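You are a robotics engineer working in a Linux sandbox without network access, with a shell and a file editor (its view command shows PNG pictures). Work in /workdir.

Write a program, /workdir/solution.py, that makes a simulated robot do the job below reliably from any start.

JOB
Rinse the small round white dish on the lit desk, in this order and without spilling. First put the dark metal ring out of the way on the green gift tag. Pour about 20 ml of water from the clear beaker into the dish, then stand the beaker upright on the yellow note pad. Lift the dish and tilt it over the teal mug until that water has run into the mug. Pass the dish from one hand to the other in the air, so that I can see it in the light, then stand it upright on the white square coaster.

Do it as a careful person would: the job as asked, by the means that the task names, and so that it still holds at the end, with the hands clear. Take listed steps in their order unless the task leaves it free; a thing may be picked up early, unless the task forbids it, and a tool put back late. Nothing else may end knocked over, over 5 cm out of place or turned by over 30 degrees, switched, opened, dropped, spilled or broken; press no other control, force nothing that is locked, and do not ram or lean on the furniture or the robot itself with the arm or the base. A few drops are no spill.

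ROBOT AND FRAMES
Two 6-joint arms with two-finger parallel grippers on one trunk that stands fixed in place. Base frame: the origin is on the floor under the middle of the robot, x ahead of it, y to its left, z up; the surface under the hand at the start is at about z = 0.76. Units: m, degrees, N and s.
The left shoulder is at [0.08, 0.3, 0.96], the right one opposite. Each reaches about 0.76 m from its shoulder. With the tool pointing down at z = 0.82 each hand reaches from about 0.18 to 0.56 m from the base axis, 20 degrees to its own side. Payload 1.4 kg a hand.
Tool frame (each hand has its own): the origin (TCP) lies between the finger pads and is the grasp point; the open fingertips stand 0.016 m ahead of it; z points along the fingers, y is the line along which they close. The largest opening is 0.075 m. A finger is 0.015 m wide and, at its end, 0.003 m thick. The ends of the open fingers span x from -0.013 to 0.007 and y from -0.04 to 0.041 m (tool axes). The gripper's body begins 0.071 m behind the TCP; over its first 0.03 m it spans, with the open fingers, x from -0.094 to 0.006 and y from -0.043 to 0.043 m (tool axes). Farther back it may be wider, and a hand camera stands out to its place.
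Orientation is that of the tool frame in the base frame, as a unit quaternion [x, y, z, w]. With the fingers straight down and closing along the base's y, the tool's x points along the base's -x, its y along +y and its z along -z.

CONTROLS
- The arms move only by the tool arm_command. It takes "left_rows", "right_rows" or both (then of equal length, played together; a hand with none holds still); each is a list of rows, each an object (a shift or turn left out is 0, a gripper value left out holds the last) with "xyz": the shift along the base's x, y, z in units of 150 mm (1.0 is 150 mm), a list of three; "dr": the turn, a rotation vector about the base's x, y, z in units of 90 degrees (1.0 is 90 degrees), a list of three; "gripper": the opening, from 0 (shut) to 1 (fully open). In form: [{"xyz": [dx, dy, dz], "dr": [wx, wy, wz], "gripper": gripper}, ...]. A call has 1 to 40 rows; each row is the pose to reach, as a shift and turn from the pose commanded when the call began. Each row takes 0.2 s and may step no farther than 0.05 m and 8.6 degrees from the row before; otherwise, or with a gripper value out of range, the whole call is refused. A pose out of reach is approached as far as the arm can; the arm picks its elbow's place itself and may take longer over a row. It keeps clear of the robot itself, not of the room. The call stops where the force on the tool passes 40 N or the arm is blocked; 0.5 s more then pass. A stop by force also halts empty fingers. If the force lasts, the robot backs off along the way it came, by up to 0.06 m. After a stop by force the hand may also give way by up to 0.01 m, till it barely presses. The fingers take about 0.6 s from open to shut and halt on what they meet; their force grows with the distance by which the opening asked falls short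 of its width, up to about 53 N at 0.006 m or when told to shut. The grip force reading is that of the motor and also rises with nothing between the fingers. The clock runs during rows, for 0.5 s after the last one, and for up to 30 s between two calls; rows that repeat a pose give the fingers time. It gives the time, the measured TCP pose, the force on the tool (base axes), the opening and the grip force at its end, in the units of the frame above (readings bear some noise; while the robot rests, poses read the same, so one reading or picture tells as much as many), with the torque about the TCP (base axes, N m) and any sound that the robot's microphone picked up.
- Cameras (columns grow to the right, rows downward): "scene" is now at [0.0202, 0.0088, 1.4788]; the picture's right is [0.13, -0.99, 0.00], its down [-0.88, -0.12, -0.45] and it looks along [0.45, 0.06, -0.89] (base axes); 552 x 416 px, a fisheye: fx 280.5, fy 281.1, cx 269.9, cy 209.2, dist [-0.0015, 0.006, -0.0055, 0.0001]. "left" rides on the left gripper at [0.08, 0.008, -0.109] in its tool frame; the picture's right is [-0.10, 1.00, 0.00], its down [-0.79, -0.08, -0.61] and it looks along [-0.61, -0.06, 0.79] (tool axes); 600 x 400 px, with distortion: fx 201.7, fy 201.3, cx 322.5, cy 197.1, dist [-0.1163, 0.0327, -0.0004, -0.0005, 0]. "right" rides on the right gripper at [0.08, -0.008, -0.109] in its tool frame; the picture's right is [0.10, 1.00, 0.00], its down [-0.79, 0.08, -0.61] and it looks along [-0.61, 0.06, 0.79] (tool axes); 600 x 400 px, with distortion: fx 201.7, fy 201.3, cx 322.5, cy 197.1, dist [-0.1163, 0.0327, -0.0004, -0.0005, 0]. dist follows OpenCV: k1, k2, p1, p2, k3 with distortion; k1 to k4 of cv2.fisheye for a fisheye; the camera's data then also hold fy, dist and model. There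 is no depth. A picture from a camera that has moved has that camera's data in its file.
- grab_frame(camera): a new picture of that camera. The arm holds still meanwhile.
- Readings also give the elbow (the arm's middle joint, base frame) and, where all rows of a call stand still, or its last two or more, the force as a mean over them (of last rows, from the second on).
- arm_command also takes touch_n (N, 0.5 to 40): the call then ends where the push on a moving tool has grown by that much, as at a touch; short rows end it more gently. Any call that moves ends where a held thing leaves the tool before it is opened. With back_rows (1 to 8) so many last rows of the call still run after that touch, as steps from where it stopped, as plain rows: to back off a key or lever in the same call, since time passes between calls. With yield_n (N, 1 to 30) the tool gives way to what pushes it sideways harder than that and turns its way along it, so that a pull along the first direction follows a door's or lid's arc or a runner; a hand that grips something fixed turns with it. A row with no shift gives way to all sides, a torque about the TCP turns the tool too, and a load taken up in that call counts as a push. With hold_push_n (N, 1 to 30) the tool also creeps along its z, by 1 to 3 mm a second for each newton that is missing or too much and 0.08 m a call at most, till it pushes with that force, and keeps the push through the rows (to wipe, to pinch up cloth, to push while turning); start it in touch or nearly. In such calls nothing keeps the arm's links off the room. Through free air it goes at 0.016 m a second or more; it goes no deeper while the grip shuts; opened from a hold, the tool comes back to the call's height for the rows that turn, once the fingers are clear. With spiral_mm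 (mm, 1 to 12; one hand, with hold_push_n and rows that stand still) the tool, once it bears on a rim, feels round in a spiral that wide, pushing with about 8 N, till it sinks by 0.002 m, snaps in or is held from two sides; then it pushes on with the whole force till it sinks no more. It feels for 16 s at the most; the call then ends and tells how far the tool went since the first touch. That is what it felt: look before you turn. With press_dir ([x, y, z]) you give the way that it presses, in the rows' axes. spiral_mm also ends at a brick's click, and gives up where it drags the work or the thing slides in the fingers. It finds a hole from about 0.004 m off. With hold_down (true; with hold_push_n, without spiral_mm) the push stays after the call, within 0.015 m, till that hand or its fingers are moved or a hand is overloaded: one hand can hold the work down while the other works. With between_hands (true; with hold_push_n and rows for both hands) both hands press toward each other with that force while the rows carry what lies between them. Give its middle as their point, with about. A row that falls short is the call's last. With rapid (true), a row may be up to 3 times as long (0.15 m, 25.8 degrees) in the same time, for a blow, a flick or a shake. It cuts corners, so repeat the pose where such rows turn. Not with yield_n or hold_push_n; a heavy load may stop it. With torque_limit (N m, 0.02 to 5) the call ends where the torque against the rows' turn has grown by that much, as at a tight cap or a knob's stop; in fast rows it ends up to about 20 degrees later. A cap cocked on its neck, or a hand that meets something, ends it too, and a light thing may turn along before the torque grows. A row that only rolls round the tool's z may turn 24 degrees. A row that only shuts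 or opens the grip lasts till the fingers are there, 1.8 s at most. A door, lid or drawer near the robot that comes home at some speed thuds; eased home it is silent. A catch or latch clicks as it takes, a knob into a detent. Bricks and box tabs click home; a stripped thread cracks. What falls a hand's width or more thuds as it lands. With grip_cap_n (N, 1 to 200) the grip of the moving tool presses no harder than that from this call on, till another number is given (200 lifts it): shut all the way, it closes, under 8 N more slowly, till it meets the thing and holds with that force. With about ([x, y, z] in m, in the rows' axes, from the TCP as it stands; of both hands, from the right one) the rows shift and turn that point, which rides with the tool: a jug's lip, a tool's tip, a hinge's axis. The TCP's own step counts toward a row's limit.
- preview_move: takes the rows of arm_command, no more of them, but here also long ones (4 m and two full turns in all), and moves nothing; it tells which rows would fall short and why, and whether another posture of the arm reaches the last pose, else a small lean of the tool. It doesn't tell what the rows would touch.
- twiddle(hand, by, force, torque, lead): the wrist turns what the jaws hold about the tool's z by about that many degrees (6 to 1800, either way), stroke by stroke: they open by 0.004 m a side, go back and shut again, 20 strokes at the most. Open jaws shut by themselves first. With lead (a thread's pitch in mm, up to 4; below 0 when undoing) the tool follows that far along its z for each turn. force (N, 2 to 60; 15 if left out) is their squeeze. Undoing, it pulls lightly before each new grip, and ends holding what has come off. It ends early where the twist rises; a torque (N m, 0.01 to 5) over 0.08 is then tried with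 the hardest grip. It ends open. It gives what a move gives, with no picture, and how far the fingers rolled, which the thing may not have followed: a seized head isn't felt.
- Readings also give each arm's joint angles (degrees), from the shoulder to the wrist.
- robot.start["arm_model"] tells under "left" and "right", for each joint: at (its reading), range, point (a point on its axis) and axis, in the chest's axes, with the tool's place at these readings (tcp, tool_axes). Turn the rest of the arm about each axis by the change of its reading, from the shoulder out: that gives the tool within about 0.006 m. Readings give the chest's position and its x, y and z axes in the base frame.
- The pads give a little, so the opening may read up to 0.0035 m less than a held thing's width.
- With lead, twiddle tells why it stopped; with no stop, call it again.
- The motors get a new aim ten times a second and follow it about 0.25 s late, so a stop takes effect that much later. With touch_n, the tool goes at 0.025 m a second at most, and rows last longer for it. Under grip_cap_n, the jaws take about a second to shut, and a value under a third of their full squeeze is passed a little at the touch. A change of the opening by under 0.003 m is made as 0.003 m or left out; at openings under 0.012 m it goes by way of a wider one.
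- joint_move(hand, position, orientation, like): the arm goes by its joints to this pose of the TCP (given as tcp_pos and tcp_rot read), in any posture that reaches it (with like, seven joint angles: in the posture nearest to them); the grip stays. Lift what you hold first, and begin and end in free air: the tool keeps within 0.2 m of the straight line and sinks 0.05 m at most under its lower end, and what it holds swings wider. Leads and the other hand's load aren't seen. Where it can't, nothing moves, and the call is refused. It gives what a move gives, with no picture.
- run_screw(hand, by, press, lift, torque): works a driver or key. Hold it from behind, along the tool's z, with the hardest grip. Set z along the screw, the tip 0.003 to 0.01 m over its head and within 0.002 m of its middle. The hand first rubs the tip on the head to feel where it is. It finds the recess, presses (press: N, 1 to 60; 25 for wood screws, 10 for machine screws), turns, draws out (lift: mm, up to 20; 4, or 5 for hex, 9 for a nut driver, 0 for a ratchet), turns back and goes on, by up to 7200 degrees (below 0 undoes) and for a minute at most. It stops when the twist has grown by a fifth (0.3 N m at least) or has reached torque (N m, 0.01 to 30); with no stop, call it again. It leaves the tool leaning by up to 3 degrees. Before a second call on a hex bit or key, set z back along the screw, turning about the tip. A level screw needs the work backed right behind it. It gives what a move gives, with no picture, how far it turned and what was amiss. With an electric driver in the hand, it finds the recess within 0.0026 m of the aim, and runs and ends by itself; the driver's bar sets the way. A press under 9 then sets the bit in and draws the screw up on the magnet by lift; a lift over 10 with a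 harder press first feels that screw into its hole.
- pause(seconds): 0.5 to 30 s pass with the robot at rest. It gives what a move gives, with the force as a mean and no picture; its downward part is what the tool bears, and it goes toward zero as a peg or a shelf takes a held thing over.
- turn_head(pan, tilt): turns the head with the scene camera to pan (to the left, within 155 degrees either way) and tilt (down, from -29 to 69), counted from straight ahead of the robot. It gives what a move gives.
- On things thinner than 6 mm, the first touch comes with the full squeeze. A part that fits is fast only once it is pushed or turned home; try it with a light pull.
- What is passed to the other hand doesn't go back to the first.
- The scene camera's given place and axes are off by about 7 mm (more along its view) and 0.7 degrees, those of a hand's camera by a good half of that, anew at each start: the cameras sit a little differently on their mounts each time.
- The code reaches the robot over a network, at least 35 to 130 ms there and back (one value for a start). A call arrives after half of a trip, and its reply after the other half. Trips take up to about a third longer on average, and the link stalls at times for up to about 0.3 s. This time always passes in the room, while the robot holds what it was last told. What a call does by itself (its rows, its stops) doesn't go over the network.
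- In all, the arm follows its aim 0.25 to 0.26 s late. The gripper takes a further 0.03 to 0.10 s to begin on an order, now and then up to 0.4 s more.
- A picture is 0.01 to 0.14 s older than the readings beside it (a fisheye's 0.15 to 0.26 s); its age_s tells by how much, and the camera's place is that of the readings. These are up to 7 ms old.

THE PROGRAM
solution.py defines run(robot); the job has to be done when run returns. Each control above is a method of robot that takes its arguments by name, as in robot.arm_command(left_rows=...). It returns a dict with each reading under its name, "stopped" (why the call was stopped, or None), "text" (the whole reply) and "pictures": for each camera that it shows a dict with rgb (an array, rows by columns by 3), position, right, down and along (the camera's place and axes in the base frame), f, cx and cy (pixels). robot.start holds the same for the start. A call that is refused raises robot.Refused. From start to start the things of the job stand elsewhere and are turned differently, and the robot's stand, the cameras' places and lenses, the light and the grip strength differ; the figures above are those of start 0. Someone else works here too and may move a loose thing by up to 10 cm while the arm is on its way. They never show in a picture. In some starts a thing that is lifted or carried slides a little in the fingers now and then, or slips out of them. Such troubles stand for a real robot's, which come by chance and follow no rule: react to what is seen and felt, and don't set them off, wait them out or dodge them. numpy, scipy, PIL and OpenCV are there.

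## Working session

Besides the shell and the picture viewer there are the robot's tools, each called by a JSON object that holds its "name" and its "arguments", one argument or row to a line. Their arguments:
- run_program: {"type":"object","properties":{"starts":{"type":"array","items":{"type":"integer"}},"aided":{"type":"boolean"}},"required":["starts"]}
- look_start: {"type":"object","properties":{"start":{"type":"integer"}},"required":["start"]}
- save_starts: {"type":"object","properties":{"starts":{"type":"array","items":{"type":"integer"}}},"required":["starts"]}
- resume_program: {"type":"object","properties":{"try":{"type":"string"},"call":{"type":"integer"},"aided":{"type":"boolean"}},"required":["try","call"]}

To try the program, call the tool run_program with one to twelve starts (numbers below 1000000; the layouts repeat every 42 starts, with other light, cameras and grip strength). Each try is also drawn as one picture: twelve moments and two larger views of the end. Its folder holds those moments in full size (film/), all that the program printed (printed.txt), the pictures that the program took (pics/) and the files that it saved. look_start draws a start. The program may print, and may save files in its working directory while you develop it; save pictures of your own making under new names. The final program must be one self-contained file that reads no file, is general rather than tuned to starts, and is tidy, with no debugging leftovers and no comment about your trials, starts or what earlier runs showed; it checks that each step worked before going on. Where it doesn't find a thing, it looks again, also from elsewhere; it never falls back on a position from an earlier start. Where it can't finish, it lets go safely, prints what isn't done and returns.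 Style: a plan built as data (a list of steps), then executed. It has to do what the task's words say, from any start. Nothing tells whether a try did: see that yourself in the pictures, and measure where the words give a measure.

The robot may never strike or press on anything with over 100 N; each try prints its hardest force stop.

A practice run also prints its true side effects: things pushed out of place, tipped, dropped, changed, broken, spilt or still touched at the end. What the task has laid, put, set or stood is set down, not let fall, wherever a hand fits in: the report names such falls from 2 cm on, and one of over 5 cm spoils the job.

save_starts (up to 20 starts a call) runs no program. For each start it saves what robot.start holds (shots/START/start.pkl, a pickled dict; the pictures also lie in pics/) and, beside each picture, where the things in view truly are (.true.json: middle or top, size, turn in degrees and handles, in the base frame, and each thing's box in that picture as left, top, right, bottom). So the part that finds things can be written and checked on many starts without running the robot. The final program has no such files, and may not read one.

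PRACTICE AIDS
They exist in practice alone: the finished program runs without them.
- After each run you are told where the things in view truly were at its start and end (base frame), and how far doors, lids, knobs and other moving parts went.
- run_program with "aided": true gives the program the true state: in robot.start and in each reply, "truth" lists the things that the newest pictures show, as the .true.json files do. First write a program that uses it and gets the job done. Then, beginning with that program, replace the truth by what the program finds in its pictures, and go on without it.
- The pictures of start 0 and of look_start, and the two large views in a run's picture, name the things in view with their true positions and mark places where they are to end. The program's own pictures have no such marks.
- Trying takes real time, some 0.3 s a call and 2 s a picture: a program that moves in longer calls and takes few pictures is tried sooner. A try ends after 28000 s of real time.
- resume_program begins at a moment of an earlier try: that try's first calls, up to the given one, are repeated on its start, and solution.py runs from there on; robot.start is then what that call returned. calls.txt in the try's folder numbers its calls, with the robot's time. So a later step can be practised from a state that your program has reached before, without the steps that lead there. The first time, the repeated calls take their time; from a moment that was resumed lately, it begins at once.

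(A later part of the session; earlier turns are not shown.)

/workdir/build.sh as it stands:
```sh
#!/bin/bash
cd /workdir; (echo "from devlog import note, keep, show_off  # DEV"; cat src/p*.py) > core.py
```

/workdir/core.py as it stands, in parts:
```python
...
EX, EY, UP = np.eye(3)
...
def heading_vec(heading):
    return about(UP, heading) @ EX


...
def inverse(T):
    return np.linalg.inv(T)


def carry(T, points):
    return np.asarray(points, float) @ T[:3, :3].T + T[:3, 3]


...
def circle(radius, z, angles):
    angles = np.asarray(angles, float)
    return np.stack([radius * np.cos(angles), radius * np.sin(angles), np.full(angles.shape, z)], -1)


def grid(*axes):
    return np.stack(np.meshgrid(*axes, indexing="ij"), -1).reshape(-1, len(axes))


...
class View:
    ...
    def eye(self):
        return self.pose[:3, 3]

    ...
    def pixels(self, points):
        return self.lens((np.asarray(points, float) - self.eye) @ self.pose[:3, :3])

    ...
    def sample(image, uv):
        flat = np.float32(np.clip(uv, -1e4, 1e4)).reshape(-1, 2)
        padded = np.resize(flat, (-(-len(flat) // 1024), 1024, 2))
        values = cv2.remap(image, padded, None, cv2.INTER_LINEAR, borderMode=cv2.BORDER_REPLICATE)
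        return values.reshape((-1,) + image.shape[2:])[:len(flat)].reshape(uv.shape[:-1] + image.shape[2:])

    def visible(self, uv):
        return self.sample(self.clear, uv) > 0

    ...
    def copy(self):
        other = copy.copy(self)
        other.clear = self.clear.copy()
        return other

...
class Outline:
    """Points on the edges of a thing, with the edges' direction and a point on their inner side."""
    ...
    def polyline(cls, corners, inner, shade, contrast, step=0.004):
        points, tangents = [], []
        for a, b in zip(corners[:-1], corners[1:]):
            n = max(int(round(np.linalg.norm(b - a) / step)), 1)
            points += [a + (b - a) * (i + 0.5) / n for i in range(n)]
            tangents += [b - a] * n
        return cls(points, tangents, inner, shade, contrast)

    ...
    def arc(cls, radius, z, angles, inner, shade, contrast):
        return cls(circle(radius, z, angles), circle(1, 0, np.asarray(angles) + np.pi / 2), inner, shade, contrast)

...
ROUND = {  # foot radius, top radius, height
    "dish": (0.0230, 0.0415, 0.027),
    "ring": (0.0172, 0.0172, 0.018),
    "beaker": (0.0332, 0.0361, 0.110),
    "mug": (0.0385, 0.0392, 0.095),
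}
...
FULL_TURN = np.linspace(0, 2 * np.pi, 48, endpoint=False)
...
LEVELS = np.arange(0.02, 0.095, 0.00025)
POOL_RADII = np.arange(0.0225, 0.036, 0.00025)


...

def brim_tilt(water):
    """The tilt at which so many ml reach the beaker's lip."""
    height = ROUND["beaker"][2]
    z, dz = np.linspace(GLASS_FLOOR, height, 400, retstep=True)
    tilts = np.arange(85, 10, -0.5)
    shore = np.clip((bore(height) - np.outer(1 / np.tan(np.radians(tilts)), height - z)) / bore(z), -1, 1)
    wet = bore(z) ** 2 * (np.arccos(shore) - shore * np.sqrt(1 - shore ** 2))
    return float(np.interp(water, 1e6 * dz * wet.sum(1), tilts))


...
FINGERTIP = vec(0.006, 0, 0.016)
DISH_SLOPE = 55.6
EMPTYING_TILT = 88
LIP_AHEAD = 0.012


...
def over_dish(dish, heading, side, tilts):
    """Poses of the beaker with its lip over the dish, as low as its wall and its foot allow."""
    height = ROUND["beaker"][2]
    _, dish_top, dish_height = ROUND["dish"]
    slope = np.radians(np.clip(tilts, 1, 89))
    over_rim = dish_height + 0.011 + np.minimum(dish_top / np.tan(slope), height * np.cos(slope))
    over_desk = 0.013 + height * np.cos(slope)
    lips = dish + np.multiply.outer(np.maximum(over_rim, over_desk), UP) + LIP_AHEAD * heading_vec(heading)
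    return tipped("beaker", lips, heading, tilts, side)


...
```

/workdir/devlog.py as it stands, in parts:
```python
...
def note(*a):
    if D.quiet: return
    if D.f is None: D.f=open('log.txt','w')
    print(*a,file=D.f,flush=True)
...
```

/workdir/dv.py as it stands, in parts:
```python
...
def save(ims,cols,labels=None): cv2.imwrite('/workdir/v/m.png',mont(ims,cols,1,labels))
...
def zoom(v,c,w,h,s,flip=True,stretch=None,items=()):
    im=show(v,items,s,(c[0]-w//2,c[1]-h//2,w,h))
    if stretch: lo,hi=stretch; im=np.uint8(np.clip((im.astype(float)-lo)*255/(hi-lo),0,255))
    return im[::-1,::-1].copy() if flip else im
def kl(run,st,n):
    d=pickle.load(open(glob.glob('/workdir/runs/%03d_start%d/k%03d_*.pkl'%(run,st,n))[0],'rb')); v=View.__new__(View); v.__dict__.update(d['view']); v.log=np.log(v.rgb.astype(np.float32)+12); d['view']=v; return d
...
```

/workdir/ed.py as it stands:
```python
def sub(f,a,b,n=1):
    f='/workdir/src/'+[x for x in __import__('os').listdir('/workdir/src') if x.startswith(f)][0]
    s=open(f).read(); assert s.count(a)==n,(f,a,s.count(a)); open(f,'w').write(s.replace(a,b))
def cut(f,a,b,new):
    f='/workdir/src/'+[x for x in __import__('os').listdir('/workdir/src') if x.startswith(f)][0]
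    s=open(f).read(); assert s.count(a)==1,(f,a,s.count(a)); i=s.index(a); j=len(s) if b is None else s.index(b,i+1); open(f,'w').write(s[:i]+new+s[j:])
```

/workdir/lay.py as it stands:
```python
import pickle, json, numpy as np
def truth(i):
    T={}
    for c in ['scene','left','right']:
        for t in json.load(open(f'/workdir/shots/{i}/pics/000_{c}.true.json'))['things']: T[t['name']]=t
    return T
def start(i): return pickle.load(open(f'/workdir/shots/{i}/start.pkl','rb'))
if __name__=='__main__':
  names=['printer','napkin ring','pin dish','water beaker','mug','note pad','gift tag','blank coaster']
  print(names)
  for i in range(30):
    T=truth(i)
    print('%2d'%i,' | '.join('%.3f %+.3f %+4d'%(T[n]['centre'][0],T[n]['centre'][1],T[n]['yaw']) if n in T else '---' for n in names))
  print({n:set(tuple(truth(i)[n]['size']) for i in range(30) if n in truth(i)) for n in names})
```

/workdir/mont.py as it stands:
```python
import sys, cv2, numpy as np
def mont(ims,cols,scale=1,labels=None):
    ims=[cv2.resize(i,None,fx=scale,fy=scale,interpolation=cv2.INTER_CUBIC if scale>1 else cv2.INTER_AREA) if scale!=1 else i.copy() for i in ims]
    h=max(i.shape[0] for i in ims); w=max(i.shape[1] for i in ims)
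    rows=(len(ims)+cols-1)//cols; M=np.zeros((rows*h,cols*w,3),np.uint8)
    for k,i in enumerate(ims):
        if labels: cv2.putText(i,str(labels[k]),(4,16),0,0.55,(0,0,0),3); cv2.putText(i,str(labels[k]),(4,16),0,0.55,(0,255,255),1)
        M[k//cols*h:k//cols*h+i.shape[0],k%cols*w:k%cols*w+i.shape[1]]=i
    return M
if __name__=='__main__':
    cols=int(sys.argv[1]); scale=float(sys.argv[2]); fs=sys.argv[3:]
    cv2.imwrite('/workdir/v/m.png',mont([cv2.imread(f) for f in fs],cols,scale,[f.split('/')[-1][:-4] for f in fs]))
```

View /workdir/runs/015_start3/top.png

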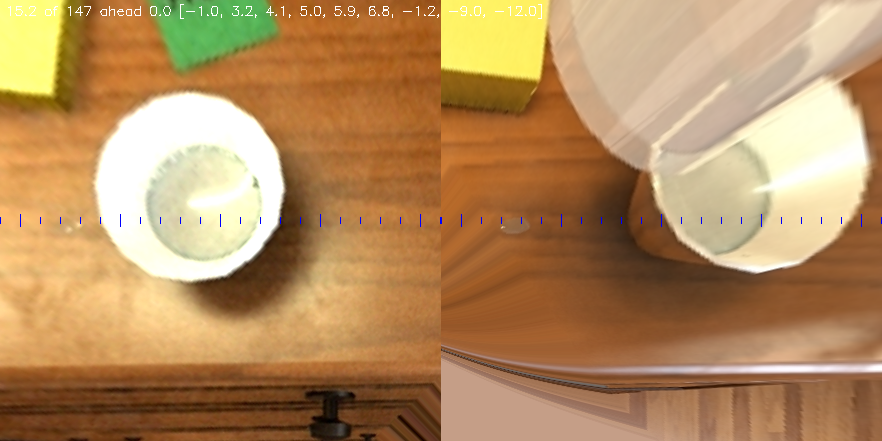

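```bash
cd /workdir && cat > t24.py <<'E'
from dv import *
RR=np.arange(0.018,0.0375,0.00025)
def prof(v,T,rin=.0385):
    z=.027-(rin-RR)*1.46; P=circle(1,0,FULL_TURN)*RR[:,None,None]+z[:,None,None]*UP
    uv=v.pixels(carry(T,P)); eye=carry(inverse(T),v.eye)
    t=(.027-P[...,2])/(eye[2]-P[...,2]); at=P+(eye-P)*t[...,None]; seen=(np.hypot(at[...,0],at[...,1])<.037)&v.visible(uv)
    val=v.sample(v.log,uv).mean(-1); step=np.zeros_like(val); step[3:-3]=val[6:]-val[:-6]; ok=seen.copy(); ok[3:-3]=seen[6:]&seen[:-6]
    return (np.clip(step,-.08,.08)*ok).sum(1)/np.maximum(ok.sum(1),12)
import os
for r,st,n,ml in ((14,3,None,34.4),(15,3,None,15.2),(10,3,46,24.1),(10,3,47,24.1),(10,0,46,19.9),(10,0,47,19.9),(10,8,46,19.8),(10,8,47,19.8),(10,3,34,24.1),(10,0,34,19.9),(10,8,34,19.8),(13,3,15,19.6),(10,3,26,0),(10,0,26,0),(10,8,26,0),(13,3,7,0),(10,3,48,24.1),(10,0,48,19.9),(10,8,48,19.8),(10,8,50,19.8),(10,8,56,0),(10,0,56,0),(10,3,56,0),(10,8,62,0)):
    if n is None: n=int(sorted(glob.glob('runs/%03d_start%d/k*right_dish.pkl'%(r,st)))[-1].split('/k')[1][:3])
    d=kl(r,st,n); v=d['view']; T=d['items'][1][1]; p=prof(v,T); k=p.argmax(); R=RR[k]
    print(r,st,n,d['items'][1][0],'gauge',ml,'r %.1f'%(R*1000),'step %.3f'%p[k],'V',[round(np.pi/3*1.46*(R**3-r0**3)*1e6,1) for r0 in (.020,.021,.022)])
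E
python t24.py
```

```text
14 3 19 dish gauge 34.4 r 34.5 step 0.076 V [np.float64(50.6), np.float64(48.6), np.float64(46.5)]
15 3 9 dish gauge 15.2 r 28.3 step 0.054 V [np.float64(22.2), np.float64(20.3), np.float64(18.2)]
10 3 46 dish gauge 24.1 r 29.8 step 0.059 V [np.float64(28.0), np.float64(26.1), np.float64(24.0)]
10 3 47 dish gauge 24.1 r 30.5 step 0.058 V [np.float64(31.1), np.float64(29.2), np.float64(27.1)]
10 0 46 dish gauge 19.9 r 30.3 step 0.064 V [np.float64(30.1), np.float64(28.2), np.float64(26.0)]
10 0 47 dish gauge 19.9 r 30.5 step 0.069 V [np.float64(31.1), np.float64(29.2), np.float64(27.1)]
10 8 46 dish gauge 19.8 r 30.0 step 0.053 V [np.float64(29.0), np.float64(27.1), np.float64(25.0)]
10 8 47 dish gauge 19.8 r 30.3 step 0.069 V [np.float64(30.1), np.float64(28.2), np.float64(26.0)]
10 3 34 dish gauge 24.1 r 30.5 step 0.074 V [np.float64(31.1), np.float64(29.2), np.float64(27.1)]
10 0 34 dish gauge 19.9 r 30.5 step 0.073 V [np.float64(31.1), np.float64(29.2), np.float64(27.1)]
10 8 34 dish gauge 19.8 r 30.5 step 0.074 V [np.float64(31.1), np.float64(29.2), np.float64(27.1)]
13 3 15 dish gauge 19.6 r 30.0 step 0.075 V [np.float64(29.0), np.float64(27.1), np.float64(25.0)]
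10 3 26 dish gauge 0 r 22.3 step 0.029 V [np.float64(4.6), np.float64(2.7), np.float64(0.6)]
10 0 26 dish gauge 0 r 22.8 step 0.039 V [np.float64(5.8), np.float64(3.8), np.float64(1.7)]
10 8 26 dish gauge 0 r 19.0 step 0.032 V [np.float64(-1.7), np.float64(-3.7), np.float64(-5.8)]
13 3 7 dish gauge 0 r 24.3 step 0.026 V [np.float64(9.6), np.float64(7.6), np.float64(5.5)]
10 3 48 dish gauge 24.1 r 31.5 step 0.074 V [np.float64(35.6), np.float64(33.6), np.float64(31.5)]
10 0 48 dish gauge 19.9 r 32.0 step 0.076 V [np.float64(37.9), np.float64(35.9), np.float64(33.8)]
10 8 48 dish gauge 19.8 r 35.0 step 0.037 V [np.float64(53.3), np.float64(51.4), np.float64(49.3)]
10 8 50 dish gauge 19.8 r 36.5 step 0.051 V [np.float64(62.1), np.float64(60.2), np.float64(58.1)]
10 8 56 dish gauge 0 r 33.5 step 0.037 V [np.float64(45.2), np.float64(43.3), np.float64(41.2)]
10 0 56 dish gauge 0 r 24.0 step 0.062 V [np.float64(8.9), np.float64(7.0), np.float64(4.9)]
10 3 56 dish gauge 0 r 24.5 step 0.051 V [np.float64(10.3), np.float64(8.3), np.float64(6.2)]
10 8 62 dish gauge 0 r 28.3 step 0.014 V [np.float64(22.2), np.float64(20.3), np.float64(18.2)]
```

```bash
cd /workdir && python - <<'E'
from dv import *
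T=truth(3)
for n in ('pin dish','water beaker','mug'): print(n,T[n])
E
cat > t25.py <<'E'
from dv import *
ims=[]
def fit(d):
    v=d['view']; T=d['items'][1][1]; eye=carry(inverse(T),v.eye); best=(-9,)
    G=grid(np.arange(.022,.038,.00025),np.arange(.006,.026,.0005))
    A=np.linspace(0,2*np.pi,72,endpoint=False); U=circle(1,0,A)
    def at(dr):
        P=U*(G[:,0]+dr)[:,None,None]+G[:,1][:,None,None]*UP; return P
    P=at(0); t=(.027-P[...,2])/(eye[2]-P[...,2]); a=P+(eye-P)*t[...,None]; seen=(np.hypot(a[...,0],a[...,1])<.036)&v.visible(v.pixels(carry(T,P)))
    val=lambda dr: v.sample(v.log,v.pixels(carry(T,at(dr)))).mean(-1)
    s=(np.clip(val(.0007)-val(-.0007),-.15,.15)*seen).sum(1)/np.maximum(seen.sum(1),25); k=s.argmax()
    ims.append(zoom(v,v.pixels(T[:3,3]+.015*UP),110,90,3,items=[('dish',T),([Outline.arc(G[k,0],G[k,1],A[::2],UP*.01,'white',1)],T,(0,0,255))]))
    return G[k]*1000,s[k],np.degrees(np.arctan2(eye[2]-.02,np.hypot(*eye[:2])))
for r,st,ml in ((14,3,34.4),(15,3,15.2),(10,0,19.9),(10,8,19.8)):
    fs=sorted(glob.glob('runs/%03d_start%d/k*_dish.pkl'%(r,st))); ns=[int(f.split('/k')[1][:3]) for f in fs]
    for n in (ns[-3:] if r>10 else (34,37,46)): print(r,st,n,ml,*fit(kl(r,st,n)))
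save(ims,3)
E
python t25.py
```

```text
pin dish {'name': 'pin dish', 'centre': [0.42, -0.02, 0.773], 'size': [0.084, 0.084, 0.027], 'yaw': -90.0, 'tilt': 0, 'foot_top_z': [0.76, 0.787], 'box': [493, 157, 562, 208]}
water beaker {'name': 'water beaker', 'centre': [0.42, 0.12, 0.815], 'size': [0.072, 0.068, 0.11], 'yaw': -90.0, 'tilt': 0, 'foot_top_z': [0.76, 0.87], 'box': [564, 167, 659, 253]}
mug {'name': 'mug', 'centre': [0.401, -0.215, 0.807], 'size': [0.116, 0.078, 0.095], 'yaw': -176.0, 'tilt': 0, 'foot_top_z': [0.76, 0.855], 'handles': [[0.348, -0.219, 0.815]], 'box': [360, 105, 455, 229]}
14 3 14 34.4 [33.  21.5] 0.1241008693521673 27.409060817105868
14 3 17 34.4 [33.25 21.5 ] 0.12043895721435546 27.496980053661286
14 3 19 34.4 [33.5 22. ] 0.12985686251991674 50.80945701455525
15 3 4 15.2 [27. 15.] 0.13956287430553901 27.32121752536282
15 3 7 15.2 [27.25 15.  ] 0.12061657905578613 27.303249900997024
15 3 9 15.2 [27.25 15.5 ] 0.13111388683319092 50.66310681141913
10 0 34 19.9 [29. 17.] 0.13089102790469215 27.22582425346595
10 0 37 19.9 [29. 17.] 0.10445388793945312 27.359199704759124
10 0 46 19.9 [29.25 17.  ] 0.1330182093840379 39.59866711550327
10 8 34 19.8 [29. 17.] 0.13078820137750535 27.367997818174917
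10 8 37 19.8 [28.75 17.  ] 0.11351744651794433 26.846939734468
10 8 46 19.8 [28.5 17. ] 0.12659998734792074 47.77274016507818
```

View /workdir/v/m.png

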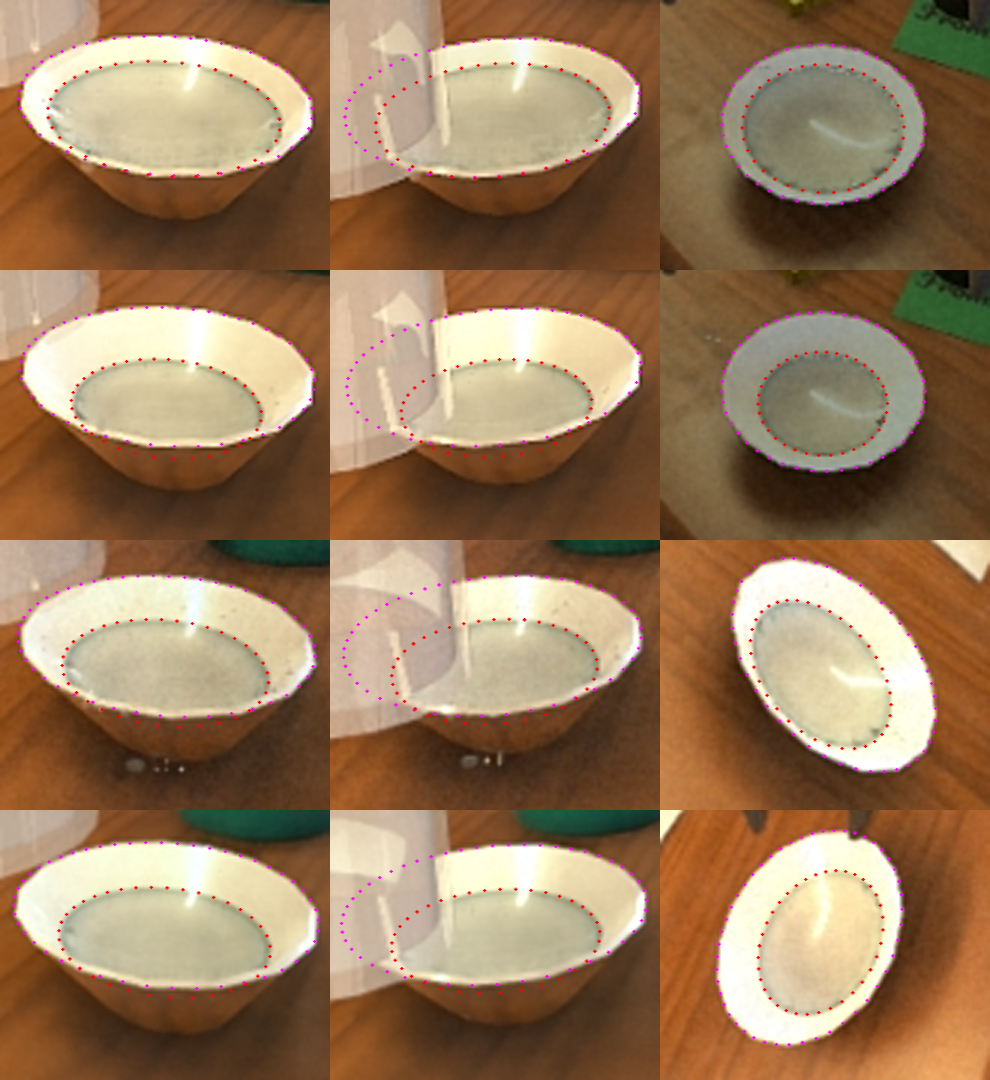

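```bash
cd /workdir && grep -h "^held.*dish" runs/010_start0/log.txt runs/010_start3/log.txt | cut -c1-110 | head -24; cat > t26.py <<'E'
from dv import *
ims=[]
for r,st,n in ((10,3,26),(10,0,26),(10,8,26),(13,3,7)):
    d=kl(r,st,n); v=d['view']; T=d['items'][1][1]; eye=carry(inverse(T),v.eye); f=np.arctan2(eye[1],eye[0]); items=[]
    for foot,col in ((.023,(0,255,0)),(.0175,(0,0,255))):
        half=np.arccos((foot+(.0415-foot)*eye[2]/.027)/np.hypot(*eye[:2]))
        o=[Outline.polyline(np.array([circle(foot,0,a),circle(.0415,.027,a)]),UP*.01,'white',1) for a in (f-half,f+half)]+[Outline.arc(foot,0,f+half*np.linspace(-1,1,9),UP*.01,'white',1)]
        items.append((o,T,col))
    im=zoom(v,v.pixels(T[:3,3]+.012*UP),110,70,6,items=items); ims.append(np.uint8(np.sqrt(im/255)*255))
save(ims,2)
E
python t26.py
```

```text
held left dish score 0.61 moved [-2.   0.6 -0. ] [-1.  -1.1  0.4] gap 0.0023
held left dish score 0.66 moved [ 0.   0.2 -1.6] [-1.3  0.2  0.5] gap 0.0023
held left dish score 0.73 moved [0. 0. 0.] [0. 0. 0.] gap 0.0023
held left dish score 0.09 moved [0. 0. 0.] [0. 0. 0.] gap 0.002
held left dish score 0.72 moved [-0.3  0.1 -0.1] [-0.8 -0.4  0.3] gap 0.002
held left dish score 0.96 moved [0. 0. 0.] [0. 0. 0.] gap 0.002
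held right dish score 0.57 moved [-3.  -0.5 -1. ] [ 0.3 -4.4 -0.4] gap 0.0041
held right dish score 0.74 moved [-0.4 -1.4  1.5] [ 1.8 -0.2  0.2] gap 0.0041
held right dish score 0.87 moved [-0.2 -0.3 -0. ] [ 0.9 -0.9 -0. ] gap 0.0041
held right dish score 0.79 moved [0. 0. 0.] [0. 0. 0.] gap 0.0038
held left dish score 0.79 moved [ 2.9 -0.6 -1.9] [-0.4 -0.1  0.3] gap 0.0049
held left dish score 0.45 moved [0. 0. 0.] [0. 0. 0.] gap 0.0049
held left dish score 0.72 moved [ 0.4  0.2 -0.4] [-0.8  0.4 -0. ] gap 0.0049
held left dish score 0.64 moved [0.2 0.4 0.8] [-0.7  1.  -0.1] gap 0.0046
held left dish score 0.69 moved [ 0.8 -0.1 -0.9] [-1.  -1.2  0.3] gap 0.0044
held left dish score 1.00 moved [-0.3 -0.2  0.3] [-0.7 -0.5  0.1] gap 0.0044
held left dish score 0.98 moved [0. 0. 0.] [0. 0. 0.] gap 0.0044
held left dish score 0.96 moved [0. 0. 0.] [0. 0. 0.] gap 0.0044
held left dish score 0.92 moved [0. 0. 0.] [0. 0. 0.] gap 0.0044
held left dish score 0.93 moved [0. 0. 0.] [0. 0. 0.] gap 0.0044
```

View /workdir/v/m.png

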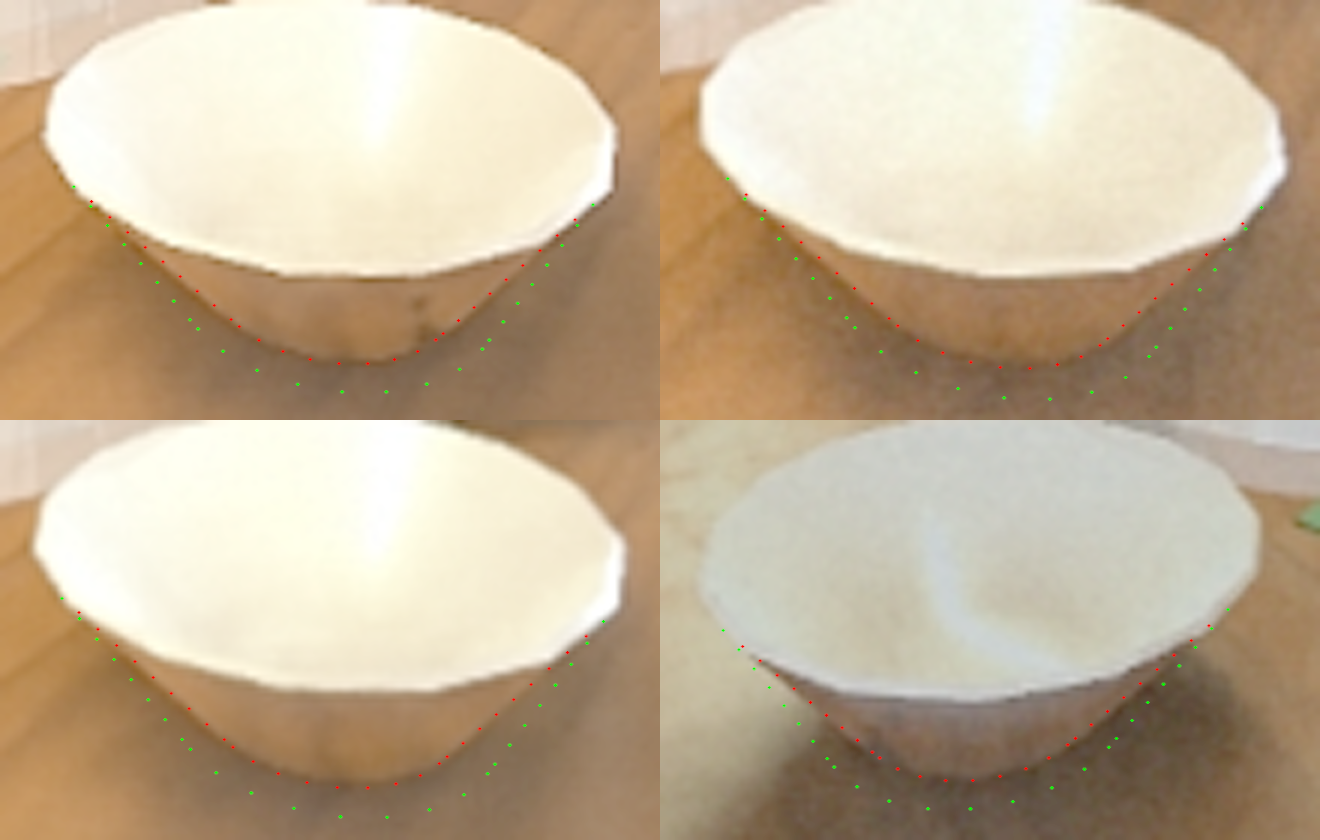

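```bash
cd /workdir && python - <<'E'
from ed import *
sub('p3','"dish": (0.0230,','"dish": (0.0175,')
sub('p8','DISH_SLOPE = 55.6','DISH_SLOPE = 48.4')
sub('p8','LIP_AHEAD = 0.012\n','')
sub('p8',' + LIP_AHEAD * heading_vec(heading)','')
sub('p5','POOL_RADII = np.arange(0.0225, 0.036, 0.00025)\n','POOL_LEVELS = np.arange(0.009, 0.0245, 0.0002)\nDISH_FLOOR = 0.006\n')
cut('p5','def brim_tilt(water):','    """The tilt at','''def pool_radius(z):
    return 0.029 + (z - 0.017) / 1.08


def pool(view, dish):
    """The ml in the level dish, from the line where the darker water meets its wall; 0 where none shows."""
    height = ROUND["dish"][2]
    eye = carry(inverse(dish), view.eye)
    shores, rises = circle(1, 0, FULL_TURN) * pool_radius(POOL_LEVELS)[:, None, None], POOL_LEVELS[:, None, None]
    shores += rises * UP
    sights = shores + (eye - shores) * (height - rises) / (eye[2] - rises)
    uv = view.pixels(carry(dish, shores))
    seen = (np.linalg.norm(sights[..., :2], axis=-1) < pool_radius(height) - 0.002) & view.visible(uv)
    bright = view.sample(view.log, uv).mean(-1)
    steps, seen = np.clip(bright[6:] - bright[:-6], -0.12, 0.12), seen[6:] & seen[:-6]
    clarity = gaussian_filter1d((steps * seen).sum(1) / np.maximum(seen.sum(1), 14), 1)
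    z = np.linspace(DISH_FLOOR, POOL_LEVELS[3 + clarity.argmax()], 50)
    note("pool z %.1f clarity %.3f" % (z[-1] * 1000, clarity.max()))  # DEV
    return float(1e6 * np.pi * np.mean(pool_radius(z) ** 2) * (z[-1] - z[0])) if clarity.max() > 0.07 else 0.0


def brim_tilt(water):
''')
E
./build.sh; cat > t24.py <<'E'
from dv import *
L=[]; core.note=lambda *a:L.append(a[0])
for r,st,ns,ml in ((14,3,(14,17,19),34.4),(15,3,(4,7,9),15.2),(10,3,(34,37,46,47,48),24.1),(10,0,(34,37,46,47,48),19.9),(10,8,(34,37,46,47,48),19.8),(13,3,(15,18),19.6),(10,3,(26,29,56,58),0),(10,0,(26,29,56,58),0),(10,8,(26,29,56,62),0),(13,3,(7,10),0)):
    out=[]
    for n in ns:
        d=kl(r,st,n)
        if not d['items'] or d['items'][-1][0]!='dish': continue
        out.append('%d: %.1f (%s)'%(n,pool(d['view'],d['items'][1][1]),L[-1][7:].replace('clarity ','')))
    print(r,st,'gauge',ml,' | '.join(out))
E
python t24.py
```

```text
14 3 gauge 34.4 14: 34.1 (21.6 0.113) | 17: 34.8 (21.8 0.118) | 19: 36.2 (22.2 0.114)
15 3 gauge 15.2 4: 15.1 (15.0 0.120) | 7: 15.6 (15.2 0.117) | 9: 15.6 (15.2 0.100)
10 3 gauge 24.1 34: 19.5 (16.8 0.120) | 37: 20.1 (17.0 0.116) | 46: 19.0 (16.6 0.106) | 47: 19.5 (16.8 0.115) | 48: 23.9 (18.4 0.081)
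10 0 gauge 19.9 34: 20.1 (17.0 0.116) | 37: 20.6 (17.2 0.114) | 46: 20.1 (17.0 0.110) | 47: 20.6 (17.2 0.116) | 48: 25.7 (19.0 0.094)
10 8 gauge 19.8 34: 20.1 (17.0 0.120) | 37: 20.1 (17.0 0.113) | 46: 19.0 (16.6 0.094) | 47: 19.5 (16.8 0.115) | 48: 0.0 (23.4 0.026)
13 3 gauge 19.6 15: 19.0 (16.6 0.109) | 18: 18.5 (16.4 0.112)
10 3 gauge 0 26: 0.0 (9.6 0.013) | 29: 0.0 (9.6 0.010) | 56: 0.0 (10.8 0.028) | 58: 0.0 (9.6 0.022)
10 0 gauge 0 26: 0.0 (10.8 0.009) | 29: 0.0 (10.6 0.013) | 56: 0.0 (9.6 0.028) | 58: 0.0 (9.6 0.022)
10 8 gauge 0 26: 0.0 (9.6 0.011) | 29: 0.0 (9.6 0.015) | 56: 0.0 (20.4 0.030) | 62: 0.0 (20.4 0.012)
13 3 gauge 0 7: 0.0 (9.6 0.014) | 10: 0.0 (10.8 0.013)
```

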